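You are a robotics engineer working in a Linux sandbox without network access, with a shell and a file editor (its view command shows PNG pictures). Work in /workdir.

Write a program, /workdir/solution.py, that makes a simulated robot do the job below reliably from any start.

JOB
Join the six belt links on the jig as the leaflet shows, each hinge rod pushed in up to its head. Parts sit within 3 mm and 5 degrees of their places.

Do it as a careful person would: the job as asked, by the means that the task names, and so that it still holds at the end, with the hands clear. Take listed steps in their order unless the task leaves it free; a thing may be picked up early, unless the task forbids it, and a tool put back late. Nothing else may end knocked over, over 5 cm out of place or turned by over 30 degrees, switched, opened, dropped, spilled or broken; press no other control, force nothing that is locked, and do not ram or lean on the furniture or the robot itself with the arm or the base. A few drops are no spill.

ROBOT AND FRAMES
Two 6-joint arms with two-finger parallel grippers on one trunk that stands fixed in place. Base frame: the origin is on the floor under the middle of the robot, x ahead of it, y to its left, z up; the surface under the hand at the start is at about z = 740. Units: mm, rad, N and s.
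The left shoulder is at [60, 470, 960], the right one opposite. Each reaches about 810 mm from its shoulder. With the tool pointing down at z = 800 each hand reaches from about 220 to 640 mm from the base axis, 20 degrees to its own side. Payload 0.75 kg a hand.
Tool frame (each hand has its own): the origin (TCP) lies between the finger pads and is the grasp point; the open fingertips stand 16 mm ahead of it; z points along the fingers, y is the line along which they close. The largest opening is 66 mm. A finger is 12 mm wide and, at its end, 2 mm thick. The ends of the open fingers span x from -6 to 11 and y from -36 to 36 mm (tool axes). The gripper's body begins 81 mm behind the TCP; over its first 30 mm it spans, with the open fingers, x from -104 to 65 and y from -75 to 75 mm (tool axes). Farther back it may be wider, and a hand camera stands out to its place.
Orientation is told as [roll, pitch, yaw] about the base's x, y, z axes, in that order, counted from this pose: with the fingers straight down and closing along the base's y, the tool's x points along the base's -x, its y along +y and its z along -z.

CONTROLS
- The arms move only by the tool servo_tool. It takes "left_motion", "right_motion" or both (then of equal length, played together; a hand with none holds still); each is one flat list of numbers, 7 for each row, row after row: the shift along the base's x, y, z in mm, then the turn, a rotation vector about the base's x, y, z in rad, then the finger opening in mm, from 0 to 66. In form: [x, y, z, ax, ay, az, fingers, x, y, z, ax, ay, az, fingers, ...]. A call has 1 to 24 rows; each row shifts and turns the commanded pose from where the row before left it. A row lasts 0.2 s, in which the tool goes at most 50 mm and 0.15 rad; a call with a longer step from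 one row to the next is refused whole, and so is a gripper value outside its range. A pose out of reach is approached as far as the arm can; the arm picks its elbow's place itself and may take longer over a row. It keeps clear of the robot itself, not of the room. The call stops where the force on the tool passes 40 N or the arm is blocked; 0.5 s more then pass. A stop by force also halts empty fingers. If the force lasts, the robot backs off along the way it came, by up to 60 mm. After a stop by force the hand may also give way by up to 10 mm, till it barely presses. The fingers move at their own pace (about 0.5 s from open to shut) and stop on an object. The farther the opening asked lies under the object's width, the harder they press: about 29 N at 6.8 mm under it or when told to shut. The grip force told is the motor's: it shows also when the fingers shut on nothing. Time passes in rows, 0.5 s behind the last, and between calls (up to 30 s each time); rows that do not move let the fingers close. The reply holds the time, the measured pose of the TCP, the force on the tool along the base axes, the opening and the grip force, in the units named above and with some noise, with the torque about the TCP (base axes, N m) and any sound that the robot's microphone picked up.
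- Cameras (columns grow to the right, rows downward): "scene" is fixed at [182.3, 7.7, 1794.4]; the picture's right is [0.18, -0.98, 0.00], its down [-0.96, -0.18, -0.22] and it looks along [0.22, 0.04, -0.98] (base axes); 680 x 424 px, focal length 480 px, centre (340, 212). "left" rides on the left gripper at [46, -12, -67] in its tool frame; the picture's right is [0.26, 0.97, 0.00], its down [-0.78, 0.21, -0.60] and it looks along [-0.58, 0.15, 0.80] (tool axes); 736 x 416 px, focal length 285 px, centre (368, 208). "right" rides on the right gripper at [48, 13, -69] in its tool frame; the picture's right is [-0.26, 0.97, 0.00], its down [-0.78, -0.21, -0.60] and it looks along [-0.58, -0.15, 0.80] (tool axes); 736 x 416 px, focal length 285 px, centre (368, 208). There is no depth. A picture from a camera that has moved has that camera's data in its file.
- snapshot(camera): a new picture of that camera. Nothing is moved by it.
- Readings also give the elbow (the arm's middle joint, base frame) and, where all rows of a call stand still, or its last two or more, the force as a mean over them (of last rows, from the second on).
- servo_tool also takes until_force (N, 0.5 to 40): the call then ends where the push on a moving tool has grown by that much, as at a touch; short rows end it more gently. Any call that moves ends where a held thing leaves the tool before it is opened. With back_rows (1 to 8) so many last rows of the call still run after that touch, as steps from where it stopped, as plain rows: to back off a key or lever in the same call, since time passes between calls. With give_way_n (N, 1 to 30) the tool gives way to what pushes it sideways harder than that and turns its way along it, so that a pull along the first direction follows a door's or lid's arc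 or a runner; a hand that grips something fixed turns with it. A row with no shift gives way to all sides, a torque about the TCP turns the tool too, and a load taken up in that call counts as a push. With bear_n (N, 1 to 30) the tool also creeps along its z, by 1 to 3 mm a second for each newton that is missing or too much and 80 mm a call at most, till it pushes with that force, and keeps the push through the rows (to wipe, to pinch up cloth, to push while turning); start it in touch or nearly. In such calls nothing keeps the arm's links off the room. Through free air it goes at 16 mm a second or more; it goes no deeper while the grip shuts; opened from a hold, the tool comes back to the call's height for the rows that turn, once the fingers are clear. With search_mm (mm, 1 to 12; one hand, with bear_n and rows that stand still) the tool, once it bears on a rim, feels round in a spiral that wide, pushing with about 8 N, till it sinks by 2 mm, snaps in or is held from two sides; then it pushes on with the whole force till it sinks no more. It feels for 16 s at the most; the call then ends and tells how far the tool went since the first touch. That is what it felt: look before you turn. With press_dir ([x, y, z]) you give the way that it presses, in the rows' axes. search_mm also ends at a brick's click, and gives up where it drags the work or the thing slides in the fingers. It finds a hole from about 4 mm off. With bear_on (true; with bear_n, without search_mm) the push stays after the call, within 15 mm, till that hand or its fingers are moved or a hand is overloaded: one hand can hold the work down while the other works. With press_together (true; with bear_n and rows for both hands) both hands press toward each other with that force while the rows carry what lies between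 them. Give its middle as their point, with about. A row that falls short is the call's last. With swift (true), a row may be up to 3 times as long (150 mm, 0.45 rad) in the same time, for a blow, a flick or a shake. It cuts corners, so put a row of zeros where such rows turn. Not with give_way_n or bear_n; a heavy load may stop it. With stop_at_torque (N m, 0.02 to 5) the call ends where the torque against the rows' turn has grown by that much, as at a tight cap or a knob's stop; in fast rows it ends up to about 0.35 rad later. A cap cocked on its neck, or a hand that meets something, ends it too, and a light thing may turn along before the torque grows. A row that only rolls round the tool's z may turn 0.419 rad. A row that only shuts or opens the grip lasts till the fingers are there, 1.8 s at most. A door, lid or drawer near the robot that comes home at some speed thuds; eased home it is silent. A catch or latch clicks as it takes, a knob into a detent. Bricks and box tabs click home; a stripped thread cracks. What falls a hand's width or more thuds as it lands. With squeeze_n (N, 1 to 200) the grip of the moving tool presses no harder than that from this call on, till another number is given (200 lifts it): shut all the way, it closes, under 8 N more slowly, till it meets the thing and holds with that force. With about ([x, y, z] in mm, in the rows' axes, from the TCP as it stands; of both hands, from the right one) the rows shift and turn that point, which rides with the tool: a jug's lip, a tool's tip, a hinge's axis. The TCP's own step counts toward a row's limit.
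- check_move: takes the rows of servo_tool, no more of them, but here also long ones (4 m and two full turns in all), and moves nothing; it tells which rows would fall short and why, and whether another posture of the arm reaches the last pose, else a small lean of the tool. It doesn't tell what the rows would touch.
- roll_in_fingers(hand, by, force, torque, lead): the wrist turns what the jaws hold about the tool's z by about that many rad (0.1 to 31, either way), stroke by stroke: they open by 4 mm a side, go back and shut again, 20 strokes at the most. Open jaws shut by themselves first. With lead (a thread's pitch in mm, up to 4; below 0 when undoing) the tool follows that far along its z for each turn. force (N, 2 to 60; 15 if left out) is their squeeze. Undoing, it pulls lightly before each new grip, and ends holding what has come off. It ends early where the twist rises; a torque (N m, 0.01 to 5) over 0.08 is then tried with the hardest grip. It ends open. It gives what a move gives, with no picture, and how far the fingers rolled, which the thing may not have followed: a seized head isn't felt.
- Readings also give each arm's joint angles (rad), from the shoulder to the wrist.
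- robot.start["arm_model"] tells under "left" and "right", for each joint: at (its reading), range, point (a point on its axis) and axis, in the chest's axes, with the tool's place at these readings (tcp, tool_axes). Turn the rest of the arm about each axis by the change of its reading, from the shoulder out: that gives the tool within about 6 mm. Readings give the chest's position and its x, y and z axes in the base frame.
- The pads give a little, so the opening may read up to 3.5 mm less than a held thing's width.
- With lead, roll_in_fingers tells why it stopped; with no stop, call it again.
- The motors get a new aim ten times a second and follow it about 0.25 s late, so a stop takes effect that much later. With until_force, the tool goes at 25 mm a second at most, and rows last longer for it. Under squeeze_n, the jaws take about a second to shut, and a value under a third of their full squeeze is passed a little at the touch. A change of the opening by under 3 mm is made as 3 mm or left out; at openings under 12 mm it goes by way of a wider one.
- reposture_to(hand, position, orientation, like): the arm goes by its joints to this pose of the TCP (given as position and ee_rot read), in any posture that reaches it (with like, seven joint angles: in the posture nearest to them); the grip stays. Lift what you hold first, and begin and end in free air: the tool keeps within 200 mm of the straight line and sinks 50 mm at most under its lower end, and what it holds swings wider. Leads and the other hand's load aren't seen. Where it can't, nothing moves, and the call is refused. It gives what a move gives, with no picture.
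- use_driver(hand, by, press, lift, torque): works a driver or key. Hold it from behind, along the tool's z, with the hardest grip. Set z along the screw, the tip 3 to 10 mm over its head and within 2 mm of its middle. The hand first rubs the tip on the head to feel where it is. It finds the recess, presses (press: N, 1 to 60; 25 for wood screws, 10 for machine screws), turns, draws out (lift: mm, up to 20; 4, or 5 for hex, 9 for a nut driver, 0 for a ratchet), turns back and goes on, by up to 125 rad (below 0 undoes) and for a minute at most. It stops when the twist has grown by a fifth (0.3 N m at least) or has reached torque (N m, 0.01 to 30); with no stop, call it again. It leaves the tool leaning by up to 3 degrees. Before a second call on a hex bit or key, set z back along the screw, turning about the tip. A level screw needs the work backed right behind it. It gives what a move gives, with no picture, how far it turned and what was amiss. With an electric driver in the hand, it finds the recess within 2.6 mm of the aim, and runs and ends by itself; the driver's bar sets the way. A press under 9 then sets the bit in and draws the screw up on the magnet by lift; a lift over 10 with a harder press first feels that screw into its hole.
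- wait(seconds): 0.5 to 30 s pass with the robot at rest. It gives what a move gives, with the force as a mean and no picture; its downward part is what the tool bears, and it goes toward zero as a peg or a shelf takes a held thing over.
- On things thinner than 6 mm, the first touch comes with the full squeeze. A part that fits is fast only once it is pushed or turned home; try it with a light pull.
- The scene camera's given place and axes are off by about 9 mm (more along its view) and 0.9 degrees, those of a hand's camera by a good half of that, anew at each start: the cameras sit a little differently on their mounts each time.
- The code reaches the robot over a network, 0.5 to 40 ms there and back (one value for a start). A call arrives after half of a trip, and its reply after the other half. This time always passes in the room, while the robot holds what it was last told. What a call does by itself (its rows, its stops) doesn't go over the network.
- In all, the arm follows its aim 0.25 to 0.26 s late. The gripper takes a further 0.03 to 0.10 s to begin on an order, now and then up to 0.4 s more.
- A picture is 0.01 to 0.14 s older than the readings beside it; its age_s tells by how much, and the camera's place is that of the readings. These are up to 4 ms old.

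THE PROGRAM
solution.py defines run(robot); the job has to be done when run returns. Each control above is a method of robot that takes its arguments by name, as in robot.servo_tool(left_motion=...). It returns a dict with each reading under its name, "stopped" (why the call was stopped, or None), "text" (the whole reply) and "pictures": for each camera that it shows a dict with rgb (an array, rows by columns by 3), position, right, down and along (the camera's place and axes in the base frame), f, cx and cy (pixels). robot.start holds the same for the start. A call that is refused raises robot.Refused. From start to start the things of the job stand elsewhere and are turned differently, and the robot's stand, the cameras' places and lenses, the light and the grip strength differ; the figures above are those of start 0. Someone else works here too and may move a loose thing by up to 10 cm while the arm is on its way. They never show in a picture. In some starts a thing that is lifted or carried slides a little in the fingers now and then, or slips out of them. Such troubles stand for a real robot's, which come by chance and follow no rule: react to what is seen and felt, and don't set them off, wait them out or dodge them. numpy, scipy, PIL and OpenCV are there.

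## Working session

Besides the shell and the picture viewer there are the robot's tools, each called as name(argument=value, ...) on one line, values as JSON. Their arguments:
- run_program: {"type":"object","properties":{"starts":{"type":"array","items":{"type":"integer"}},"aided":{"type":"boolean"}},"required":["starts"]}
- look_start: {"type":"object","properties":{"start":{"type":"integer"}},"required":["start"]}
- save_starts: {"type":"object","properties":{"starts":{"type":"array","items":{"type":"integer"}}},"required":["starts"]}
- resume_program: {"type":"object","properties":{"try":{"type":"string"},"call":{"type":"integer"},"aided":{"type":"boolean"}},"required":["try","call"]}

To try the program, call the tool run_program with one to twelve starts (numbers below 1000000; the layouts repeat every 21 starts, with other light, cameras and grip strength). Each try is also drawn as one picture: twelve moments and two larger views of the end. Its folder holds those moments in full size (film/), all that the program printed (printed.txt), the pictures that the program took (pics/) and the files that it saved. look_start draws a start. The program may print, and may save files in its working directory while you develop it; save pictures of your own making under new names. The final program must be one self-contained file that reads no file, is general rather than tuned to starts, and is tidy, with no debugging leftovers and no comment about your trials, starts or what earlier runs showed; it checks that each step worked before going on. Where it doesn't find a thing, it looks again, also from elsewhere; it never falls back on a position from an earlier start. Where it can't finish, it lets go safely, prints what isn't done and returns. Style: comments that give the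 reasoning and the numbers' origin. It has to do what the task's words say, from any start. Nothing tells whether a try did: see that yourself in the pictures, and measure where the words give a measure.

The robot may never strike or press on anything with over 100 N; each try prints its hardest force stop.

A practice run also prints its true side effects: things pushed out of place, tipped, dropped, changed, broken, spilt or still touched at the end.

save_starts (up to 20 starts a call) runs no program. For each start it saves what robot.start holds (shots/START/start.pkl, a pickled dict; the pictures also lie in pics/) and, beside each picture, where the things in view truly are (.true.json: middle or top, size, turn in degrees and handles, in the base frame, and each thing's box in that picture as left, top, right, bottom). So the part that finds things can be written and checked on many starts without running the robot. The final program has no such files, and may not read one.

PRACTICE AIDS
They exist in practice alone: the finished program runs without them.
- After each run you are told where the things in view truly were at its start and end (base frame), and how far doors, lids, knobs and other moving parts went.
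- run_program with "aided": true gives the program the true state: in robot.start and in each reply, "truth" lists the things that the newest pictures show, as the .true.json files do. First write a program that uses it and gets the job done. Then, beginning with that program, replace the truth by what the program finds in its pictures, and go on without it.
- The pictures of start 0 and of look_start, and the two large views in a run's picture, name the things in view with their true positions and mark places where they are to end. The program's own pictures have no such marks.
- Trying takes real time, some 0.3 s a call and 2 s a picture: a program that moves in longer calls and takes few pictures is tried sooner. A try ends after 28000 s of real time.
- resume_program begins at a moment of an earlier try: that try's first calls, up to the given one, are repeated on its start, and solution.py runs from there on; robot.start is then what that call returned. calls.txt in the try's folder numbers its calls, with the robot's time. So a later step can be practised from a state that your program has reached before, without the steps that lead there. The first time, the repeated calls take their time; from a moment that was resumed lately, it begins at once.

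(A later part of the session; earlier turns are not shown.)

```bash
cd /workdir; cat src/30_view.py src/40_scene.py
```

```text
# ---------------------------------------------------------------- pictures

# A grid over all of the table that the arms can reach.
CELL = 2.0
PLAN = np.dstack(np.meshgrid(np.arange(100, 950, CELL), np.arange(-800, 800, CELL), indexing="ij"))


class View:
    """A picture, the place of its camera, and what is known to stand in the way."""

    def __init__(self, picture, camera=None, screens=()):
        self.rgb = picture["rgb"].astype(np.float32)
        self.f = picture["f"]
        self.centre = np.array([picture["cx"], picture["cy"]]) - 0.5    # pixel middles
        self.size = np.array(self.rgb.shape[1::-1])
        self.camera = told_camera(picture) if camera is None else camera
        self.screens = list(screens)
        self.smooth = cv2.GaussianBlur(self.rgb, (0, 0), 0.6)
        # Most of a picture is even, so the median slope is the grain; an edge has to top it.
        slope = np.linalg.norm(self.smooth[:, 2:] - self.smooth[:, :-2], axis=2)
        self.faint = max(3.0, 1.2 * float(np.median(slope)))
        self.cache = {}

    def follow(self, motion):
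        """Moves the camera, with what rides along with it, to where it has turned out to be."""
        self.camera = motion @ self.camera
        self.screens = [part if isinstance(part, Thing) else (part[0], motion @ part[1])
                        for part in self.screens]

    def project(self, points):
        """Pixels and depths of points in the world."""
        local = apply(inv(self.camera), points)
        depth = local[..., 2]
        return self.centre + self.f * local[..., :2] / np.maximum(depth, 1)[..., None], depth

    def ground(self, pixel, z):
        """Where the ray of a pixel meets the height z."""
        ray = self.camera[:3, :3] @ np.r_[(np.asarray(pixel) - self.centre) / self.f, 1]
        return self.camera[:3, 3] + ray * (z - self.camera[2, 3]) / ray[2]

    def inside(self, points, border=3):
        uv, depth = self.project(points)
        return (depth > 15) & ((uv > border) & (uv < self.size - 1 - border)).all(-1)

    def clear(self, points, others=()):
        """Which points are in the picture with nothing in front of them."""
        seen = self.inside(points)
        for shape, T in self.screens + list(others):
            back = inv(T)
            seen[seen] = ~shape.hides(apply(back, self.camera[:3, 3]), apply(back, points[seen]))
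        return seen

    def outline(self, parts):
        """The edge points of these (shape, pose) pairs that show, and their tangents."""
        points, tangents = [], []
        for shape, T in parts:
            p, t = shape.outline(apply(inv(T), self.camera[:3, 3]))
            points.append(apply(T, p))
            tangents.append(t @ T[:3, :3].T)
        points, tangents = np.concatenate(points), np.concatenate(tangents)
        seen = self.clear(points, parts)
        return points[seen], tangents[seen]

    def normals(self, points, tangents):
        along = self.project(points + 0.1 * tangents)[0] - self.project(points)[0]
        along /= np.linalg.norm(along, axis=1)[:, None] + 1e-9
        return np.c_[-along[:, 1], along[:, 0]]

    def paint(self, colour):
        """From 0 to 1, how much each pixel looks like this colour of plastic."""
        if colour not in self.cache:
            r, g, b = np.log(cv2.GaussianBlur(self.rgb, (0, 0), 0.8) + 8).transpose(2, 0, 1)
            lit = np.maximum(r, np.maximum(g, b)) > np.log(36)
            # Colour ratios are taken against the table's, which fills most of any picture, so
            # that the camera's colour cast drops out.
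            bright = g > np.percentile(g, 55)
            red, blue = r - g - np.median((r - g)[bright]), b - g - np.median((b - g)[bright])
            # Measured (red, blue): blue links (-0.1, 0.7), yellow (0.1, -0.6), rods (0.4, -0.3),
            # wood (0.15, -0.25), and white plastic, steel and paper (-0.05, 0.1).
            light = (g - np.median(g[bright]) + 0.45) / 0.2
            level = np.minimum.reduce({
                "blue": [(blue - 0.35) / 0.2],
                "yellow": [(-blue - 0.33) / 0.15, (0.28 - red) / 0.08],
                "orange": [(red - 0.24) / 0.12],
                "wood": [(red - 0.04) / 0.05, (blue + 0.5) / 0.1],
                "white": [(blue - 0.03) / 0.04, (0.33 - blue) / 0.1, light],
                "table": [(0.07 - np.hypot(red, blue)) / 0.02, light]}[colour])
            self.cache[colour] = (np.clip(level, 0, 1) * lit).astype(np.float32)
        return self.cache[colour]

    def from_above(self, image, z):
        """An image of this view laid out on the grid PLAN at the height z."""
        uv = self.project(np.dstack([PLAN, np.full(PLAN.shape[:2], z)]))[0].astype(np.float32)
        return cv2.remap(image, uv[..., 0], uv[..., 1], cv2.INTER_LINEAR)

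    def lure(self, blur, colour):
        """For each of 8 directions, how much of an edge (and of the colour) is near a pixel."""
        if "edges" not in self.cache:
            gx, gy = (cv2.Sobel(self.smooth, -1, *d) / 4 for d in ((1, 0), (0, 1)))
            xx, xy, yy = (gx * gx).sum(2), (gx * gy).sum(2), (gy * gy).sum(2)
            power = np.sqrt(xx + yy)
            level = power ** 2 / (power ** 2 + (3 * self.faint) ** 2)
            double = np.arctan2(2 * xy, xx - yy)
            maps = np.array([level * np.maximum(np.cos(double - k * np.pi / 4), 0) ** 3
                             for k in range(8)], np.float32)
            self.cache["edges"] = maps - 0.5 * maps.mean(0)     # clutter is no edge
        if (blur, colour) not in self.cache:
            # Blurring thins a line out; the gain gives it back its height.
            maps = np.array([cv2.GaussianBlur(m, (0, 0), blur) for m in self.cache["edges"]])
            maps = np.tanh(maps * (0.6 + 0.6 * blur))
            if colour:
                maps += 0.5 * cv2.GaussianBlur(self.paint(colour), (0, 0), blur)
            self.cache[blur, colour] = maps
        return self.cache[blur, colour]

    def nearest_edges(self, uv, normals, reach):
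        """Distance along each normal to the likeliest edge, and that edge's strength."""
        s = np.arange(-reach - 1, reach + 1.01, 0.5)
        profile = 0
        for k in (-1, 0, 1):
            start = uv + k * normals[:, ::-1] * (1, -1)
            at = (start[:, None] + s[:, None] * normals[:, None]).astype(np.float32)
            profile = profile + cv2.remap(self.smooth, at[..., 0], at[..., 1], cv2.INTER_LINEAR,
                                          borderMode=cv2.BORDER_REPLICATE) / 3
        slope, s = np.linalg.norm(profile[:, 2:] - profile[:, :-2], axis=2), s[1:-1]
        middle = slope[:, 1:-1]
        peaks = (middle >= slope[:, 2:]) & (middle > slope[:, :-2])
        merit = peaks * np.sqrt(middle) * np.exp(-0.5 * (s[1:-1] / (0.6 * reach)) ** 2)
        rows, best = np.arange(len(uv)), merit.argmax(1) + 1
        a, b, c = (slope[rows, best + k] for k in (-1, 0, 1))
        found = merit.max(1) > 0
        fine = np.where(found, 0.25 * (a - c) / np.minimum(a - 2 * b + c, -1e-6), 0)
        return s[best] + fine, b * found


def told_camera(picture):
    axes = np.array([picture["right"], picture["down"], picture["along"]], float).T
    return pose(picture["position"], Rotation.from_matrix(axes).as_matrix())


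class Fit:
    """Moves a rigid group of parts till its edges lie on those of one or more pictures.

    The group is expected where parts puts it, give or take sigma (mm and rad, along and
    about the axes of the pose pivot). Afterwards move is the motion found, score the share of
    its edge points that met an edge, count their number, and spread the remaining doubt.
    """

    def __init__(self, views, parts, pivot, sigma, search=0):
        self.views, self.parts, self.pivot = views, parts, pivot
        self.sigma = np.array(sigma, float)
        self.move, self.score, self.count = np.eye(4), 0.0, 0
        self.spread = np.diag(self.sigma ** 2)
        seen = self.outlines(np.zeros(6))
        if sum(len(p) for p, _ in seen) < 12:
            return
        starts = [np.zeros(6)] + (self.search(seen[0], search) if search else [])
        tried = [self.refine(x, seen, (6, 4, 3, 2) if k == 0 else (3, 3, 2))
                 for k, x in enumerate(starts)]
        x = max(tried, key=lambda t: t[1] - 0.004 * norm(t[0] / self.sigma) ** 2)[0]
        seen = self.outlines(x)
        self.count = sum(len(p) for p, _ in seen)
        if self.count >= 12:
            x, self.score, self.spread = self.refine(x, seen, (2, 2, 1.5))
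            self.move = self.motion(x)

    def motion(self, x):
        return self.pivot @ twist(x) @ inv(self.pivot)

    def outlines(self, x):
        """What shows of the group when moved by x, given in its expected place."""
        M = self.motion(x)
        seen = [view.outline([(s, M @ T) for s, T in self.parts]) for view in self.views]
        return [(apply(inv(M), p), t @ M[:3, :3]) for p, t in seen]

    def slopes(self, view, points, x):
        """Pixels of the points, and how they change with each element of x."""
        uv = view.project(apply(self.motion(x), points))[0]
        steps = np.diag([1e-2] * 3 + [1e-4] * 3)
        return uv, np.stack([(view.project(apply(self.motion(x + d), points))[0] - uv) / d.sum()
                             for d in steps], axis=2)

    def refine(self, x, seen, reaches):
        prior = np.diag(self.sigma ** -2.0)
        for reach in reaches:
            rows, gaps, strengths = [], [], []
            M = self.motion(x)
            for view, (points, tangents) in zip(self.views, seen):
                if len(points):
                    uv, J = self.slopes(view, points, x)
                    normals = view.normals(apply(M, points), tangents @ M[:3, :3].T)
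                    gap, strength = view.nearest_edges(uv, normals, reach)
                    rows.append(np.einsum("ni,nij->nj", normals, J))
                    gaps.append(gap)
                    strengths.append(strength / view.faint)
            J, gap, strength = map(np.concatenate, (rows, gaps, strengths))
            trust = np.clip((strength - 0.5) / 3, 0, 1)
            dx = np.zeros(6)
            for _ in range(5):      # least squares that give way to outliers
                weight = trust / (1 + ((gap - J @ dx) / (0.25 * reach)) ** 2)
                normal = (J.T * weight) @ J + prior
                dx = np.linalg.solve(normal, (J.T * weight) @ gap - prior @ x)
            x = x + dx
        met = np.clip(strength / 2, 0, 1) * np.exp(-0.5 * ((gap - J @ dx) / 0.6) ** 2)
        return x, float(met.mean()), np.linalg.inv(normal)

    def search(self, seen, rounds):
        """Starts for refine: random poses, bred on ever sharper maps of the first picture."""
        view, rng = self.views[0], np.random.default_rng(0)
        if len(seen[0]) < 12:
            return []
        some = rng.permutation(len(seen[0]))[:220]
        points, tangents = seen[0][some], seen[1][some]
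        normals = view.normals(points, tangents)
        turn = np.round(np.arctan2(normals[:, 1], normals[:, 0]) * 8 / np.pi).astype(int) % 8
        J = np.einsum("ni,nij->nj", normals, self.slopes(view, points, np.zeros(6))[1])
        local = apply(inv(self.pivot), points).astype(np.float32)
        to_camera = inv(view.camera) @ self.pivot
        colours = {shape.colour for shape, _ in self.parts}
        colour = colours.pop() if len(colours) == 1 else None

        def merit(X, blur):
            R = to_camera[:3, :3] @ Rotation.from_rotvec(X[:, 3:]).as_matrix()
            c = R.astype(np.float32) @ local.T
            c += apply(to_camera, X[:, :3]).astype(np.float32)[:, :, None]
            scale = np.float32(view.f) / np.maximum(c[:, 2], 1)
            u, v = ((c[:, k] * scale + np.float32(view.centre[k] + 0.5)).astype(np.int32)
                    for k in (0, 1))
            within = (u >= 0) & (u < view.size[0]) & (v >= 0) & (v < view.size[1])
            hits = view.lure(blur, colour)[turn, v * within, u * within]
            return (np.where(within, hits, 0.15).mean(1)
                    - 0.004 * ((X / self.sigma) ** 2).sum(1))

        starts = []
        for _ in range(rounds):
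            X = rng.normal(size=(2000, 6)) * self.sigma
            for blur in (5.0, 5.0, 2.5, 2.5, 2.5, 1.2, 1.2):
                best = X[np.argsort(-merit(X, blur))[:50]]
                # Offspring differ by about the blur in the picture, whichever way they move.
                spread = np.linalg.inv(J.T @ J / len(J) * 4 / blur ** 2
                                       + np.diag(4 / self.sigma ** 2))
                noise = rng.normal(size=(750, 6)) @ np.linalg.cholesky(spread).T
                X = np.r_[best, np.repeat(best, 15, 0) + noise]
            starts.append(X[np.argmax(merit(X, 1.2))])
        return starts


# ---------------------------------------------------------------- the table from above

# Outlines as rectangles (x, y, half sizes), for a first rough search.
LINK_PRINT = [(0, 0, 17, 42)] + [(s * 24, s * y, 8, 6) for s in (-1, 1) for y in (-35, -7, 21)]
ROD_PRINT = [(0, -41.5, 5.5, 9), (0, 8, 2.75, 41)]


def matches(plan, rectangles, directions, count, apart, border=8, unknown=None):
    """Best places (score, x, y, direction) of an outline in a map: filled, and empty around."""
    half = int((max(np.hypot(abs(x) + a, abs(y) + b) for x, y, a, b in rectangles) + border) / CELL)
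    cells = np.dstack(np.mgrid[-half:half + 1, -half:half + 1]) * CELL
    if unknown is not None:
        plan = np.where(unknown, 0.3, plan).astype(np.float32)
    scores = []
    for direction in directions:
        local = cells @ rot("z", direction - np.pi / 2)[:2, :2]
        outside = np.min([(np.abs(local - r[:2]) - r[2:]).max(2) for r in rectangles], axis=0)
        core = np.clip(0.5 - outside / CELL, 0, 1)
        rim = (outside > CELL / 2) & (outside < border)
        scores.append(cv2.filter2D(plan, -1, core / core.sum() - rim / rim.sum()))
    best, which, found = np.max(scores, axis=0), np.argmax(scores, axis=0), []
    for _ in range(count):
        at = np.unravel_index(best.argmax(), best.shape)
        found.append((best[at], *PLAN[at], directions[which[at]]))
        best[np.linalg.norm(PLAN - PLAN[at], axis=2) < apart] = -1
    return found


def settle(view, shape, T, sigma=(4, 4, 1e-3, 1e-6, 1e-6, 0.08), search=0):
    """A level part's pose, made exact on the picture's edges, and the fit."""
    fit = Fit([view], [(shape, T)], T, sigma, search)
    return fit.move @ T, fit


def covered(view, parts):
    """The picture's pixels that these parts fill, a little widened."""
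    mask = np.zeros(view.rgb.shape[:2], np.uint8)
    for shape, T in parts:
        uv = view.project(apply(T, shape.edges[:, 0]))[0]
        cv2.fillConvexPoly(mask, cv2.convexHull(uv.round().astype(np.int32)), 1)
    return cv2.dilate(mask, np.ones((3, 3)))


def find_jig(view):
    """The jig's front faces the robot, so only turns of up to 30 degrees are tried."""
    plan = view.from_above(view.paint("white"), JIG_Z)
    rough = matches(plan, [(0, 0, 164, 39)], np.radians(np.arange(-30, 31, 3)), 3, 100)
    fits = [settle(view, JIG, flat(x, y, JIG_Z, a), (6, 6, 1e-3, 1e-6, 1e-6, 0.03), 1)
            for score, x, y, a in rough if score > 0.3]
    T, fit = max(fits, key=lambda f: f[1].score, default=(None, None))
    return T if fit and fit.score > 0.4 else None


def find_leaflet(view, jig):
    """Its lower edge is where a long band of paper begins behind the jig."""
    paper = np.maximum(view.paint("white"), view.paint("blue")) * (1 - covered(view, [(JIG, jig)]))
    plan = view.from_above(paper.astype(np.float32), TABLE)
    plan[PLAN[..., 0] < jig[0, 3]] = 0
    best = (0.4, None)
    cells = np.dstack(np.mgrid[-130:131, -130:131]) * CELL
    for direction in np.radians(np.arange(-30, 31, 3)):
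        x, y = np.moveaxis(cells @ rot("z", direction - np.pi / 2)[:2, :2], 2, 0)
        core = (np.abs(x) < 210) & (y > 0) & (y < 24)
        front = (np.abs(x) < 210) & (y < 0) & (y > -24)
        ends = (np.abs(x) > 216) & (np.abs(x) < 250) & (y > 0) & (y < 24)
        score = cv2.filter2D(plan, -1, core / core.sum() - front / front.sum()
                             - 0.3 * ends / ends.sum())
        if score.max() > best[0]:
            at = np.unravel_index(score.argmax(), score.shape)
            best = (score[at], flat(*PLAN[at], TABLE, direction))
    return best[1]


def find_table(view, jig):
    """For each cell of PLAN, how far it lies inside the table's edges."""
    bare = (view.from_above(view.paint("table"), TABLE) > 0.5).astype(np.uint8)
    labels = cv2.connectedComponents(cv2.morphologyEx(bare, cv2.MORPH_OPEN, np.ones((7, 7))))[1]
    around = labels[(np.linalg.norm(PLAN - jig[:2, 3], axis=2) < 220) & (labels > 0)]
    top = np.zeros_like(bare)
    if len(around):
        cells = cv2.findNonZero((labels == np.bincount(around).argmax()).astype(np.uint8))
        cv2.fillConvexPoly(top, cv2.convexHull(cells), 1)
    return cv2.distanceTransform(np.pad(top, 1), cv2.DIST_L2, 5)[1:-1, 1:-1] * CELL


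def find_rest(view):
    """The wooden rest, or None."""
    plan = view.from_above(view.paint("wood"), TABLE + 15)
    score, x, y, a = matches(plan, [(0, 0, 100, 40)], np.radians(np.arange(0, 180, 6)), 1, 0, 20)[0]
    return flat(x, y, TABLE, a) if score > 0.35 else None


def find_links(view, colour, known):
    """Links of one colour that stand on the table, the likeliest first."""
    z = TABLE + 11
    rough = matches(view.from_above(view.paint(colour), z), LINK_PRINT,
                    np.radians(np.arange(0, 180, 7.5)), 7, 55, unknown=view.from_above(known, z))
    fits = [settle(view, LINKS[colour], flat(x, y, TABLE, a)) + (score,)
            for score, x, y, a in rough if score > 0.3]
    # Real links score 0.6 to 0.9 on their edges, streaks on the floor under 0.4.
    fits.sort(key=lambda f: -f[1].score - f[2])
    return [T for T, fit, _ in fits if fit.score > 0.47]


def find_rods(view, z, known):
    """Rods that lie level at this height."""
    plan = view.from_above(view.paint("orange"), z)
    rough = matches(plan, ROD_PRINT, np.radians(np.arange(0, 360, 4)), 14, 12,
                    unknown=view.from_above(known, z))
    # A blurred rod matches nearly as well end for end; in doubt its head is toward the robot.
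    rough.sort(key=lambda m: -m[0] - 0.02 * np.cos(m[3]))
    rods = []
    for score, x, y, a in rough:
        again = any((np.abs(apply(inv(T), (x, y, z))[:2] - (0, 32)) < (12, 70)).all() for T in rods)
        if score > 0.45 and not again:
            T = flat(x, y, z, a) @ pose((0, (HEAD - SHAFT) / 2, 0))
            T, fit = settle(view, ROD, T, (2, 4, 1e-3, 1e-6, 1e-6, 0.04))
            if fit.score > 0.45:
                rods.append(T)
    return rods
```

```bash
cd /workdir; cat src/50_arm.py src/60_room.py
```

```text
# ---------------------------------------------------------------- arms

# Lengths and joint ranges as robot.start["arm_model"] gives them. The joints are counted as
# waist, shoulder, elbow, forearm roll, wrist bend, wrist roll. The wrist is kept bent by
# 0.2 rad at least: when it is straight, its two roll joints swing wildly.
UPPER, KINK, FOREARM, HAND = np.hypot(300, 60), np.arctan2(60, 300), 300.0, 199.7
LOWEST = np.array([-3.05, -1.81, 0.04, -3.05, 0.2, -3.05])
HIGHEST = np.array([3.05, 1.22, 3.10, 3.05, 2.19, 3.05])
STRETCH = UPPER + FOREARM - 2.5         # the wrist's farthest, with the elbow still a bit bent
DOWN = np.diag([-1.0, 1.0, -1.0])       # the tool's axes at roll, pitch and yaw 0
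OPEN = 66.0
# By how much a moving joint trails its aim for friction: three quarters of what was measured,
# so that making up for it never overshoots.
FRICTION = np.array([0.003, 0.011, 0.005, 0.004, 0.004, 0.004])


def leaning(direction, lean):
    """Tool axes that close across a direction, with the wrist leaning back from it."""
    return rot("z", direction) @ rot("y", -lean) @ DOWN


def facing(T):
    """The direction across which a tool closes, as leaning() takes it."""
    return heading(T) - np.pi / 2


def forward(shoulder, q):
    """The poses of the forearm (at the elbow) and of the tool for these joint angles."""
    upper = rot("z", q[0]) @ rot("y", q[1] + KINK)
    fore = pose(shoulder + UPPER * upper[:, 2], rot("z", q[0]) @ rot("y", q[1] + q[2]))
    wrist = pose((0, 0, FOREARM), rot("z", q[3]) @ rot("y", q[4]) @ rot("z", q[5]))
    return fore, fore @ wrist @ pose((0, 0, HAND))


def inverse(shoulder, T):
    """Joint angles, elbow up, and the wrist's distance, for one tool pose or an array of them."""
    w = T[..., :3, 3] - HAND * T[..., :3, 2] - shoulder
    distance = np.linalg.norm(w, axis=-1)
    cosine = (distance ** 2 - UPPER ** 2 - FOREARM ** 2) / (2 * UPPER * FOREARM)
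    bend = np.arccos(np.clip(cosine, -1, 1))
    waist = np.arctan2(w[..., 1], w[..., 0])
    tilt = (np.arctan2(np.hypot(w[..., 0], w[..., 1]), w[..., 2])
            - np.arctan2(FOREARM * np.sin(bend), UPPER + FOREARM * np.cos(bend)))
    fore = Rotation.from_euler("ZY", np.stack([waist, tilt + bend], axis=-1)).as_matrix()
    M = np.swapaxes(fore, -1, -2) @ T[..., :3, :3]
    return np.stack([waist, tilt - KINK, bend + KINK, np.arctan2(M[..., 1, 2], M[..., 0, 2]),
                     np.arccos(np.clip(M[..., 2, 2], -1, 1)),
                     np.arctan2(M[..., 2, 1], -M[..., 2, 0])], axis=-1), distance


class Arm:
    """One arm, moved by the true poses of its tool, in the frame of the scene camera's map.

    The true pose differs from the readings by an offset in each joint and by the map's shift;
    both are learnt from pictures of the jig. What that leaves over at the latest picture is
    kept as a local correction.
    """

    def __init__(self, robot, hand):
        self.robot, self.hand = robot, hand
        self.side = 1 if hand == "left" else -1
        self.shoulder = (np.array(robot.start["chest position"])
                         + robot.start["arm_model"][hand]["point"][1])
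        self.offsets, self.shift, self.local = np.zeros(6), np.zeros(3), np.zeros(6)
        self.sightings = []
        self.take(robot.start)
        self.aim, self.width = self.read, OPEN      # as last told
        self.goal = self.angles                     # where the joints are meant to be
        self.way = np.zeros(6)                      # -1 to 1: how each joint moved last
        self.lag = np.zeros(6)                      # how far the aim must lead, beyond friction
        self.mount = None                           # the camera, in the tool's frame
        self.load = None                            # the held Thing, posed in the tool's frame

    def take(self, reply):
        turn = Rotation.from_euler("xyz", reply[self.hand + "_ee_rot"]).as_matrix()
        self.read = pose(reply[self.hand + "_position"], turn @ DOWN)
        self.angles = inverse(self.shoulder, self.read)[0]
        self.opening = reply[self.hand + "_width"]
        self.force = np.array(reply[self.hand + "_wrist_force"])

    def true_pose(self, angles):
        T = shifted(forward(self.shoulder, angles + self.offsets)[1], self.shift)
        return nudged(T, self.local)

    @property
    def tool(self):
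        return self.true_pose(self.angles)

    def solve(self, T):
        """Motor angles and the wrist's distance for true tool poses."""
        T = np.array(T)
        T[..., :3, 3] -= self.shift + self.local[:3]
        T[..., :3, :3] = Rotation.from_rotvec(-self.local[3:]).as_matrix() @ T[..., :3, :3]
        q, distance = inverse(self.shoulder, T)
        return q - self.offsets, distance

    def strain(self, T, spare=1.0):
        """How awkward poses are: 0 if easy, infinite if too near the end of the arm's range."""
        q, distance = self.solve(T)
        within = ((q > LOWEST + 0.1 * spare) & (q < HIGHEST - 0.1 * spare)).all(-1)
        cost = np.maximum(distance - 560, 0) / 20 + 5 * np.maximum(0.5 - q[..., 4], 0)
        return np.where(within & (distance < STRETCH - 6 * spare), cost, np.inf)

    def correct(self, true):
        """Takes the tool to be at this pose now."""
        self.local = np.zeros(6)
        self.local = step(self.tool, true)

    def learn(self, true):
        """Fits the joint offsets and the map's shift to all poses seen at the jig so far."""
        if all(np.abs(self.angles - q).max() > 0.08 for q, _ in self.sightings):
            self.sightings.append((self.angles, true))
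        # Expected sizes of the nine unknowns, and of what they leave unexplained (mm, rad).
        sizes = np.array([0.012, 0.012, 0.012, 0.035, 0.035, 0.035, 25, 25, 8])
        noise = np.array([1.5, 1.5, 1.5, 0.007, 0.007, 0.007])

        def misfit(x):
            misses = [step(shifted(forward(self.shoulder, q + x[:6])[1], x[6:]), T) / noise
                      for q, T in self.sightings]
            return np.concatenate(misses + [x / sizes])

        x = least_squares(misfit, np.r_[self.offsets, self.shift], x_scale=sizes).x
        self.offsets, self.shift = x[:6], x[6:]
        self.correct(true)

    def move(self, path, pace=30.0, width=None, **options):
        """Goes through true poses at so many mm a row; returns why it stopped, or None."""
        self.width = self.width if width is None else width
        rows, last = [], self.true_pose(self.goal)
        for T in path:
            way = step(last, T)
            for point in between(last, T, int(max(norm(way[:3]) / pace, norm(way[3:]) / 0.11)) + 1):
                if np.isinf(self.strain(point, spare=0)):
                    raise Mishap(f"the {self.hand} arm can't reach")
                rows.append(self.solve(point)[0])
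            last = T
        return self.play(rows, **options)

    def play(self, goals, **options):
        rows = []
        for q in goals:
            self.way = np.clip(self.way + (q - self.goal) / 0.002, -1, 1)
            aim = q + self.lag + FRICTION * self.way
            aim[2] = max(aim[2], KINK + 0.1)        # the elbow is never told to lock straight
            aim = forward(self.shoulder, np.clip(aim, LOWEST - (0, 0, 0, 0, 0.1, 0), HIGHEST))[1]
            way = step(self.aim, aim)
            count = int(max(norm(way[:3]) / 49, norm(way[3:]) / 0.148)) + 1     # a row's limits
            rows += [[*(way / count), self.width]] * count
            self.aim, self.goal = aim, q
        for k in range(0, len(rows), 24):
            motion = {self.hand + "_motion": np.ravel(rows[k:k + 24]).tolist()}
            reply = self.robot.servo_tool(**motion, **options)
            self.take(reply)
            stopped = reply["stopped"] or ("out of reach" in reply["text"] and "out of reach")
            if stopped:
                # The rows left undone aren't told, so the aim is taken to be at the hand.
                self.aim, self.goal = self.read, self.angles
                self.way, self.lag = np.zeros(6), np.zeros(6)
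                return stopped
        return None

    def go(self, path, pace=30.0, width=None):
        """A move that is meant to touch nothing."""
        stopped = self.move(path, pace, width)
        if stopped:
            raise Mishap(f"the {self.hand} arm stopped: {stopped}")

    def pause(self, seconds=0.5):
        self.take(self.robot.wait(seconds=seconds))

    def grip(self, width, rows=5):
        """Opens or shuts the fingers, which may be up to 1 s in starting and travelling."""
        self.width = width
        self.play([self.goal] * rows)

    def allow_for_lag(self, share=1.0):
        self.lag += share * np.clip(self.goal - self.angles, -0.04, 0.04)

    def miss(self, T, point=(0, 0, 0)):
        """From where a point of the tool is to where it would be at the pose T."""
        return apply(T, point) - apply(self.tool, point)

    def creep(self, T, tolerance=3.0, stride=12.0):
        """Goes to T in short moves, each of which makes up for the miss of the one before."""
        start = self.true_pose(self.goal)
        stages = between(start, T, int(norm(step(start, T)[:3]) / stride) + 1)
        for k, stage in enumerate(stages + [T] * 3):
            if k >= len(stages) and norm(self.miss(T)) < tolerance:
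                break
            self.allow_for_lag(0.7 if k else 0)
            self.go([stage], pace=8)

    def approach(self, T, way, tolerance, point=FINGER_TIP, run=24.0, tries=8):
        """Comes to T along a direction, and again, till a point of the tool is near that line.

        The joints stick, so small corrections at the goal do nothing or too much; but the
        same run-up ends at the same place within a millimetre, and so does what follows it.
        """
        for _ in range(tries):
            self.go([shifted(T, -run * way)] * 2 + between(shifted(T, -run * way), T, 6), pace=12)
            miss = self.miss(T, point)
            along, turn = miss @ way, step(self.tool, T)[3:]
            if norm(miss - along * way) < tolerance and abs(along) < 2.5 and norm(turn) < 0.02:
                return True
            self.allow_for_lag(1.0 if norm(miss) > 3 else 0.6)
        return False
# ---------------------------------------------------------------- what stands where

SLOTS = [pose(((k - 2.5) * PITCH, 0, 0)) for k in range(6)]                     # on the jig
HINGES = [pose(((k - 2) * PITCH, -HALF_WIDTH + 0.5, HINGE_Z)) for k in range(5)]    # rods, home
FOREARM_SKIN = np.array([(x, y, z) for x in (-30, 30) for y in (-30, 30) for z in range(0, 331, 30)])


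class Room:
    """The arms, what is known of the things on the table, and ways between them."""

    def __init__(self, robot):
        self.robot = robot
        self.arms = [Arm(robot, hand) for hand in HANDS]
        self.jig = self.table = None
        self.leaflet, self.rest = [], []
        self.links, self.rods = [], []          # still loose
        self.belt, self.hinged = [], {}         # links on the jig, and rods in them by hinge

    def other(self, arm):
        return self.arms[arm is self.arms[0]]

    def things(self, *without):
        everything = ([self.jig] + self.leaflet + self.rest + self.links + self.rods + self.belt
                      + list(self.hinged.values()))
        return [t for t in everything if t is not None and t not in without]

    def hand_parts(self, arm):
        load = [(arm.load.shape, arm.tool @ arm.load.T)] if arm.load else []
        return [(GRIPPER, arm.tool)] + fingers(arm.tool, arm.opening) + load

    def room_for(self, arm, T, width, things, load=None):
        """The clearance of a gripper at T, of its forearm and of what it holds."""
        fore = shifted(forward(arm.shoulder, arm.solve(T)[0] + arm.offsets)[0], arm.shift)
        points = np.r_[apply(T, gripper_skin(width)), apply(fore, FOREARM_SKIN)]
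        height = points[:, 2].min() - TABLE
        if load:
            points = np.r_[points, apply(T @ load.T, load.shape.skin)]
        return min(height, clearance(points, things))

    # ------------------------------------------------------------ travelling

    def arc(self, arm, A, B, pull):
        """Poses from A to B that swing the wrist about the shoulder, drawn in on the way."""
        ends = []
        for T in (A, B):
            w = T[:3, 3] - HAND * T[:3, 2] - arm.shoulder - arm.shift
            waist = np.arctan2(w[1], w[0])
            ends.append([waist, np.hypot(w[0], w[1]), T[2, 3], wrap(facing(T) - waist)])
        a, b = np.array(ends)
        tilts = [pose(R=rot("z", -facing(T)) @ T[:3, :3]) for T in (A, B)]
        length = max(abs(b[0] - a[0]) * 700, abs(b[1] - a[1]) + 2 * pull, abs(b[2] - a[2]),
                     abs(b[3] + b[0] - a[3] - a[0]) * 200, norm(step(*tilts)) * 200)
        count, path = int(length / 24) + 1, []
        for k, tilt in enumerate(between(*tilts, count), 1):
            waist, radius, z, turn = a + (b - a) * k / count
            radius -= pull * np.sqrt(abs(np.sin(np.pi * k / count)))
            R = rot("z", waist + turn) @ tilt[:3, :3]
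            p = arm.shoulder + arm.shift + radius * rot("z", waist)[:, 0] + HAND * R[:, 2]
            path.append(pose((p[0], p[1], z), R))
        return path

    def route(self, arm, goal, width):
        """The lowest free way to goal, as a rise and a path; a thing that slips falls little."""
        start = arm.tool
        things = self.things() + self.hand_parts(self.other(arm))
        ends = [self.room_for(arm, T, width, things, arm.load) for T in (start, goal)]
        for margin in (18, 8):
            for rise, pull in sorted(itertools.product((0, 20, 40, 70, 110, 160), (0, 40, 90, 150)),
                                     key=lambda c: c[0] + 0.5 * c[1]):
                z = min(start[2, 3], goal[2, 3]) + rise
                A, B = (shifted(T, UP * max(z - T[2, 3], 0)) for T in (start, goal))
                path = self.arc(arm, A, B, pull) + between(B, goal, int(rise / 24) + 1)
                if np.isinf(arm.strain([A] + path, spare=0.2)).any():
                    continue
                if np.abs(np.diff(arm.solve([A] + path)[0], axis=0)).max() > 0.6:
                    continue        # a roll joint would have to go round the other way
                # Near its ends the way can't be freer than they are.
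                if all(self.room_for(arm, T, width, things, arm.load) >= min(
                        [margin] + [room - 1 + norm(step(T, end)[:3]) / 5
                                    for room, end in zip(ends, (start, goal))]) for T in path):
                    return A, path
        return None

    def travel(self, arm, goal, width=None):
        """Takes a hand through free air; an empty one may stand upright on the way."""
        width = arm.width if width is None else width
        for via in (False, True):
            if via and not arm.load:
                self.stand_up(arm)
            route = self.route(arm, goal, max(width, arm.width))
            if route:
                # Rising leaves the soft joints at their lowest, so what is learnt of their lag
                # here keeps the hand at or over its way.
                if route[0][2, 3] > arm.tool[2, 3] + 1:
                    arm.go([route[0]])
                    arm.allow_for_lag()
                return arm.go(route[1], width=width)
        raise Mishap(f"the {arm.hand} hand finds no free way")

    def stand_up(self, arm):
        """Brings a hand upright and high over the table, at an easy reach."""
        here = arm.angles[0]
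        goal = pose(arm.shoulder + arm.shift + (*(380 * rot("z", here)[:2, 0]), 0), leaning(here, 0))
        route = self.route(arm, goal, arm.width)
        if route:
            arm.go([route[0]] + route[1])

    def park(self, arm):
        """Takes a hand to the side, out of the scene camera's view of the table."""
        direction = arm.side * 1.2
        goal = pose(arm.shoulder + arm.shift + (100, arm.side * 270, 40), leaning(direction, 0))
        if norm(arm.miss(goal)) > 60:
            self.travel(arm, goal)

    # ------------------------------------------------------------ looking

    def picture(self, camera):
        return self.robot.snapshot(camera=camera)["pictures"][camera]

    def view(self, arm, *without):
        """A new picture from a hand, with all known things but these as screens."""
        arm.pause()
        screens = (fingers(arm.tool, arm.opening) + self.things(*without)
                   + self.hand_parts(self.other(arm))[:3])
        if arm.load and arm.load not in without:
            screens.append((arm.load.shape, arm.tool @ arm.load.T))
        return View(self.picture(arm.hand), arm.tool @ arm.mount, screens)

    def calibrate(self, arm):
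        """Finds the camera's place on the hand from the fingers, dark against the table."""
        for reach, turn in ((340, 0), (380, -0.5), (420, -0.3), (340, -0.8)):
            R = leaning(arm.side * turn, 0)
            self.travel(arm, pose(arm.shoulder + reach * rot("z", arm.side * turn)[:, 0] + 40 * UP, R))
            arm.pause()
            picture = self.picture(arm.hand)
            view = View(picture, inv(arm.read) @ told_camera(picture))
            # The task's "good half" of 9 mm and 0.9 degrees, most of it along the view.
            fit = Fit([view], fingers(np.eye(4), arm.opening, FINGERS),
                      pose(FINGER_TIP, view.camera[:3, :3]), (3, 3, 8, 0.006, 0.006, 0.006), 3)
            if fit.score > 0.7:
                arm.mount = inv(fit.move) @ view.camera
                return
        raise GiveUp(f"the {arm.hand} camera doesn't show its fingers")

    def sight_jig(self, arm, view=None, doubt=(3, 0.015)):
        """Sets right where the hand is taken to be, by the jig and the links on it."""
        parts = [self.jig] + self.belt
        view = view or self.view(arm)
        view.screens = [part for part in view.screens if part not in parts]
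        for wider in (1, 3):
            fit = Fit([view], parts, arm.tool, wider * np.repeat(doubt, 3),
                      search=4 if wider * doubt[0] > 5 else 0)
            if fit.score > 0.55 and fit.count > 80:
                view.follow(inv(fit.move))
                arm.learn(inv(fit.move) @ arm.tool)
                return True
        return False

    def get_bearings(self, arm):
        """Looks at the jig from high up and from three sides, which ties the arm to the map."""
        seen = 0
        for turn, lean, height in ((-0.5, 0.3, 170), (0.3, 0.45, 130), (-1.1, 0.5, 110),
                                   (-0.7, 0.2, 220), (0, 0.4, 170), (-0.3, 0.6, 110)):
            direction = heading(self.jig.T) + arm.side * turn
            for aside in range(60, 400, 40):
                goal = pose(apply(self.jig.T, (-arm.side * aside, 0, height))
                            - height * np.tan(lean + 0.3) * rot("z", direction)[:, 0],
                            leaning(direction, lean))
                if arm.strain(goal, spare=2) < 1.5 and self.room_for(
                        arm, goal, OPEN, self.things()) >= 40:
                    self.travel(arm, goal)
                    seen += self.sight_jig(arm, doubt=(6, 0.025) if seen else (18, 0.035))
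                    break
            if seen == 3:
                return
        if not seen:
            raise GiveUp(f"the {arm.hand} camera doesn't find the jig")

    def survey(self):
        """Finds all loose things anew in the scene camera's picture."""
        for arm in self.arms:
            self.park(arm)
        view = View(self.picture("scene"))
        if self.jig is None:
            jig = find_jig(view)
            if jig is None:
                raise Mishap("the jig isn't to be seen")
            self.jig, self.table = Thing(JIG, jig), find_table(view, jig)
        leaflet, rest = find_leaflet(view, self.jig.T), find_rest(view)
        self.leaflet = self.leaflet if leaflet is None else [Thing(LEAFLET, leaflet)]
        self.rest = self.rest if rest is None else [Thing(REST, rest)]
        view.screens = [self.jig] + self.belt
        known = covered(view, [self.jig] + self.leaflet + self.belt)
        self.links = []
        for colour in RIB_TOP:
            wanted = BELT[len(self.belt):].count(colour)
            found = find_links(view, colour, known)[:wanted] if wanted else []
            self.links += [Thing(LINKS[colour], T) for T in found]
        self.rods = [Thing(ROD, T) for T in find_rods(view, ROD_Z, known)]
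```

```bash
cd /workdir; cat src/70_plan.py dev/plan_test.py dev/dbg.py
```

```text
# ---------------------------------------------------------------- planning a link's moves

HALF_TURN = pose(R=rot("z", np.pi))
LEANS = np.radians([0, 10, 20, 28, 35, 41, 46])     # more would put the camera on the table
HOVER = 55.0                    # from here the hand's camera shows all of a link
OPENING = 22.0                  # fits between a link's knuckles, and between two ribs


class Hold:
    """How a tool grips a part: its pose in the part's frame, and the width gripped."""

    def __init__(self, tip, direction, lean, thickness, cost):
        R = leaning(direction, lean)
        # tip is where the fingertips' lower corner goes; their middle is 5 mm from it.
        self.T = pose(np.array(tip) + UP * 5 * np.sin(lean) - R @ FINGER_TIP, R)
        self.thickness, self.cost = thickness, cost + abs(lean - 0.45)


def rib_holds(colour):
    """The tips stay 4 mm over the body, or 17 mm under a tall rib's top; the middle is best."""
    z = max(BODY_Z + 4, RIB_TOP[colour] - 17)
    return [Hold((0, along, z), np.pi / 2, lean, 4.4, abs(along - 5) / 30)
            for lean in LEANS for along in (-26, -14, 0, 8, 17, 27)]


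RIB_HOLDS = {colour: rib_holds(colour) for colour in RIB_TOP}
# For a far link that lies across the arm; it can only be taken to another spot this way.
KNUCKLE_HOLDS = [Hold((-27, y, 3), 0, lean, 12.2, 2 + abs(y) / 40)
                 for lean in LEANS[:-1] for y in (35.4, 7.1, -21.2)]


def tightness(room):
    """What it costs to have only so many mm of room; the hand is placed to about 2 mm."""
    return np.inf if room < 3 else max(12 - room, 0) / 3


class Pick:
    """A way to take a part: arm and hold, opening, way in, and the slide before the lift."""

    def __init__(self, arm, thing, tool, hold, cost):
        self.arm, self.thing, self.tool, self.hold, self.cost = arm, thing, tool, hold, cost
        self.width = self.way = self.slide = None


class Planner:
    """Chooses arms and holds. The arms are short, so many parts go by a free spot first."""

    def __init__(self, room):
        self.room = room

    def rough_picks(self, thing, arms, holds):
        """Picks within reach, the cheapest first, not yet checked for room."""
        picks = []
        turns = [np.eye(4)] if thing.shape is ROD else [np.eye(4), HALF_TURN]
        for arm, turn in itertools.product(arms, turns):
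            tools = thing.T @ turn @ np.array([hold.T for hold in holds])
            strains = np.maximum(arm.strain(tools), arm.strain(pose(UP * 25) @ tools))
            picks += [Pick(arm, thing, tool, hold, hold.cost + strain)
                      for tool, hold, strain in zip(tools, holds, strains) if np.isfinite(strain)]
        return sorted(picks, key=lambda pick: pick.cost)

    def work_out(self, pick, things):
        """Finds a pick's opening, way in and way out; returns what its tightness costs."""
        arm, tool, best = pick.arm, pick.tool, -np.inf
        widths = (OPENING, pick.hold.thickness + 8)
        for width, way in itertools.product(widths, (-UP, tool[:3, 2])):
            if best >= 12 or np.isinf(arm.strain(shifted(tool, -HOVER * way), spare=0.5)):
                continue
            room = np.inf
            for back in (0, 12, 24, 40, HOVER):
                if room >= 3:
                    T = shifted(tool, -back * way)
                    room = min(room, self.room.room_for(arm, T, width, things))
            if room > best + 1:
                best, pick.width, pick.way = room, width, way
        pick.slide = self.way_out(pick, things) if best >= 3 else None
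        return np.inf if pick.slide is None else tightness(best) + norm(pick.slide) / 30

    def way_out(self, pick, things):
        """The shortest slide over the table after which the part can be lifted freely."""
        load = Thing(pick.thing.shape, inv(pick.hold.T))

        def room(T):
            return self.room.room_for(pick.arm, T, pick.hold.thickness, things, load)

        start = room(pick.tool)
        slides = [length * rot("z", heading(self.room.jig.T) + k * np.pi / 4)[:, 0]
                  for length in (10, 20, 32, 46) for k in (0, 4, 1, 3, 5, 7, 2, 6)]
        for slide in [np.zeros(3)] + slides:
            out = shifted(pick.tool, slide + 3 * UP)
            rise = between(out, shifted(out, 60 * UP), 5)
            if (np.isfinite(pick.arm.strain([out] + rise, spare=0.5)).all()
                    and all(room(T) > (8 if slide.any() else 5) for T in rise)
                    and all(room(T) > min(start, 4) - 1 for T in between(pick.tool, out, 3))):
                return slide
        return None

    def picks(self, thing, holds, arms=None, things=None, most=None):
        """Picks that fit and are nearly as good as the best, the cheapest first."""
        things = self.room.things(thing) if things is None else things
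        found = []
        for pick in self.rough_picks(thing, arms or self.room.arms, holds):
            if found and pick.cost > min(p.cost for p in found) + 3 or len(found) == most:
                break
            pick.cost += self.work_out(pick, things)
            if np.isfinite(pick.cost):
                found.append(pick)
        return sorted(found, key=lambda pick: pick.cost)

    def setting(self, arm, tool, things):
        """What it costs to bring the tool straight down to this pose and to open it there."""
        poses = [shifted(tool, UP * up) for up in (0, 20, HOVER)]
        cost = arm.strain(poses).max()
        for T in poses:
            if np.isfinite(cost):
                cost += tightness(self.room.room_for(arm, T, OPENING, things)) / 2
        return cost

    def spots(self, things):
        """Places (x, y) on the table, well inside its edges and clear of all things."""
        grid = (slice(None, None, 12),) * 2
        points = PLAN[grid][self.room.table[grid] > 70]
        points = points[np.linalg.norm(points - self.room.jig.T[:2, 3], axis=1) < 450]
        return [p for p in points
                if clearance(np.array([(*p, TABLE + 10), (*p, TABLE + 40)]), things, 50) > 45]

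    def by_a_spot(self, picks, goal, onward, things, places):
        """The best (cost, pick, place) from which a part can go on to goal in one move.

        onward lists (cost, arm, hold) for that move; places are the poses to choose from.
        """
        thing = picks[0].thing
        turned = np.array([places] if thing.shape is ROD else [places, places @ HALF_TURN])
        there = np.array([pick.cost + pick.arm.strain(places @ pick.hold.T) for pick in picks])
        back = np.array([cost + arm.strain(turned @ hold.T).min(0) for cost, arm, hold in onward])
        detour = sum(np.linalg.norm(places[:, :2, 3] - T[:2, 3], axis=1) for T in (thing.T, goal))
        least = there.min(0) + back.min(0) + detour / 150
        best = (np.inf, None, None)
        for k in np.argsort(least):
            if least[k] >= best[0] - 0.3:
                break
            free = clearance(apply(places[k], thing.shape.skin), things)
            if free < 15:
                continue
            first, pick = min(((picks[j].cost + self.setting(
                picks[j].arm, places[k] @ picks[j].hold.T, things), picks[j])
                for j in np.argsort(there[:, k])[:3]), key=lambda f: f[0])
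            second = min(onward[j][0] + self.setting(onward[j][1], T @ onward[j][2].T, things)
                         for j in np.argsort(back[:, k])[:3] for T in turned[:, k])
            cost = first + second + detour[k] / 150 + max(30 - free, 0) / 15
            best = (cost, pick, places[k]) if cost < best[0] else best
        return best

    def link_move(self, link, slot, direct=True):
        """(cost, pick, place) of the best next move of a link; no place means its slot."""
        things, holds = self.room.things(link), RIB_HOLDS[link.shape.colour]
        seat = self.room.jig.T @ SLOTS[slot]
        seats = [(hold.cost + self.setting(arm, seat @ hold.T, things), arm, hold)
                 for arm in self.room.arms for hold in holds]
        seats = [s for s in seats if np.isfinite(s[0])]
        picks = self.picks(link, holds + KNUCKLE_HOLDS)
        moves = [(pick.cost + cost + norm(step(link.T, seat)[:2]) / 150, pick, None)
                 for pick in picks for cost, arm, hold in seats
                 if direct and arm is pick.arm and hold is pick.hold]
        # A second grasp is worth as much as a tight or a far-stretched first one.
        if picks and seats and min([m[0] for m in moves], default=np.inf) > 6:
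            places = np.array([flat(*p, TABLE, a) for p in self.spots(things)
                               for a in np.arange(16) * np.pi / 8])
            cost, pick, place = self.by_a_spot(picks, seat, seats, things, places)
            moves.append((cost + 3, pick, place))
        return min(moves, key=lambda m: m[0], default=(np.inf, None, None))

    def next_link_move(self):
        """(pick, place) of the next move: a link for the next slot, or one that it would box in."""
        room, slot = self.room, len(self.room.belt)
        placed = Thing(LINKS[BELT[slot]], room.jig.T @ SLOTS[slot])
        moves = [self.link_move(link, slot) for link in room.links if link.shape is placed.shape]
        cost, pick, place = min(moves, key=lambda m: m[0], default=(np.inf, None, None))
        if np.isinf(cost):
            # Perhaps another link is in the way.
            others = [link for link in room.links if link.shape is not placed.shape]
        else:
            others = [link for link in room.links if place is None and link is not pick.thing
                      and self.boxed_in(link, placed, pick.thing)]
        for link in others:
            later = slot + 1 + BELT[slot + 1:].index(link.shape.colour)
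            aside = self.link_move(link, later, direct=False)
            if np.isfinite(aside[0]):
                return aside[1:]
        return pick, place

    def boxed_in(self, link, placed, gone):
        if norm(step(link.T, placed.T)[:2]) > 220:
            return False
        holds, things = RIB_HOLDS[link.shape.colour] + KNUCKLE_HOLDS, self.room.things(link, gone)
        now, then = (min([p.cost for p in self.picks(link, holds, things=t, most=6)], default=np.inf)
                     for t in (things, things + [placed]))
        return then > now + 1.5
import sys; sys.path.insert(0,'dev')
from dbg import *
S=pickle.load(open('my/layouts.pkl','rb'))
class Fake: start=survey(0)[0]
def mk(i):
    s=S[i]; room=Room(Fake)
    for a in room.arms: a.shift=np.r_[-s['shift'],0]
    room.jig=Thing(JIG,s['jig']); room.leaflet=[Thing(LEAFLET,s['leaflet'])]; room.rest=[Thing(REST,s['rest'])]; room.table=s['table']
    room.links=[Thing(LINKS[c],T) for c in s['links'] for T in s['links'][c]]; room.rods=[Thing(ROD,T) for T in s['rods']]
    for a in room.arms:
        a.angles=a.goal=a.solve(pose(a.shoulder+a.shift+(100,a.side*270,40),leaning(a.side*1.2,0)))[0]
    return room
def desc(p):
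    lean=np.degrees(np.arccos(-p.tool[2,2]))
    return f'{p.thing.shape.colour[0]}{p.arm.hand[0].upper()}{p.cost:.1f} l{lean:.0f} '+('K' if p.hold.thickness>12 else 'o')+f'{apply(p.hold.T,FINGER_TIP)[1]:.0f}'+(f' w{p.width:.0f}' if p.width!=22 else '')+(f' sl{norm(p.slide):.0f}' if p.slide.any() else '')+(' ax' if p.way[2]>-.999 else '')
def setarm(a,T): a.angles=a.goal=a.solve(T)[0]
if __name__=='__main__':
  for i in map(int,sys.argv[1:]) if sys.argv[1:] else range(20):
    room=mk(i); P=Planner(room); t0=time.time(); out=f'{i}:'
    for n in range(14):
        if len(room.belt)==6: break
        p,place=P.next_link_move()
        if p is None: out+=' STUCK'; break
        out+=' | '+desc(p); a=p.arm; q0=a.angles
        if room.route(a,shifted(p.tool,-HOVER*p.way),66) is None: out+=' NOWAY1'
        room.links.remove(p.thing); setarm(a,shifted(p.tool,p.slide+20*UP)); a.load=Thing(p.thing.shape,inv(p.hold.T))
        T=room.jig.T@SLOTS[len(room.belt)] if place is None else place
        r=room.route(a,shifted(T@p.hold.T,40*UP),5)
        out+=' NOWAY2' if r is None else f' h{max(apply(x@a.load.T,(0,0,0))[2] for x in r[1])-TABLE:.0f}'
        a.load=None; a.angles=a.goal=q0
        if place is None: p.thing.T=T; room.belt.append(p.thing)
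        else: p.thing.T=place; room.links.append(p.thing); out+=f' >{(place[:2,3]-room.jig.T[:2,3]).round().astype(int).tolist()}'
    print(out,f'{time.time()-t0:.0f}s',flush=True)
import sys,glob,pickle,time
import numpy as np
np.set_printoptions(precision=2,suppress=True,linewidth=220)
def lib():
    g={}
    src=''.join(open(f).read() for f in sorted(glob.glob('/workdir/src/*.py')))
    open('/tmp/lib_all.py','w').write(src)
    exec(compile(src,'/tmp/lib_all.py','exec'),g); return g
globals().update({k:v for k,v in lib().items() if not k.startswith('__')})
from PIL import Image,ImageDraw
def overlay(view,parts,s=2,pad=15,full=False,text='',flip=True):
    P,T=view.outline(parts); uv=view.project(P)[0]
    if len(P)==0: full=True
    a=np.zeros(2,int) if full else np.maximum(uv.min(0)-pad,0).astype(int); b=view.size if full else np.minimum(uv.max(0)+pad,view.size).astype(int)
    im=Image.fromarray(view.rgb[a[1]:b[1],a[0]:b[0]].astype('u1')); im=im.resize((int(im.width*s),int(im.height*s)),Image.BICUBIC); d=ImageDraw.Draw(im)
    if len(P):
        gap,st=view.nearest_edges(uv,view.normals(P,T),2)
        for p,e,w in zip((uv-a+.5)*s,gap,st): d.rectangle([p[0]-(s>1.5),p[1]-(s>1.5),p[0],p[1]],fill='cyan' if w<view.faint else 'lime' if abs(e)<.8 else 'red')
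    if flip: im=im.rotate(180)
    ImageDraw.Draw(im).text((2,2),text,fill='magenta'); return im
def sheet(ims,out='/workdir/my/a.png',maxw=1600):
    W=Image.new('RGB',(maxw,6000));x=y=hh=mx=0
    for im in ims:
        if x+im.width>maxw and x: x=0;y+=hh;hh=0
        W.paste(im,(x,y));x+=im.width;hh=max(hh,im.height);mx=max(mx,x)
    W.crop((0,0,mx,y+hh)).save(out)
R0=np.diag([-1.,1,-1])
def readpose(r,h): return pose(r[h+'_position'],Rotation.from_euler('xyz',r[h+'_ee_rot']).as_matrix()@R0)
def survey(i): return pickle.load(open(glob.glob(f'/workdir/runs/00[56]_start{i}/log.pkl')[0],'rb'))
```

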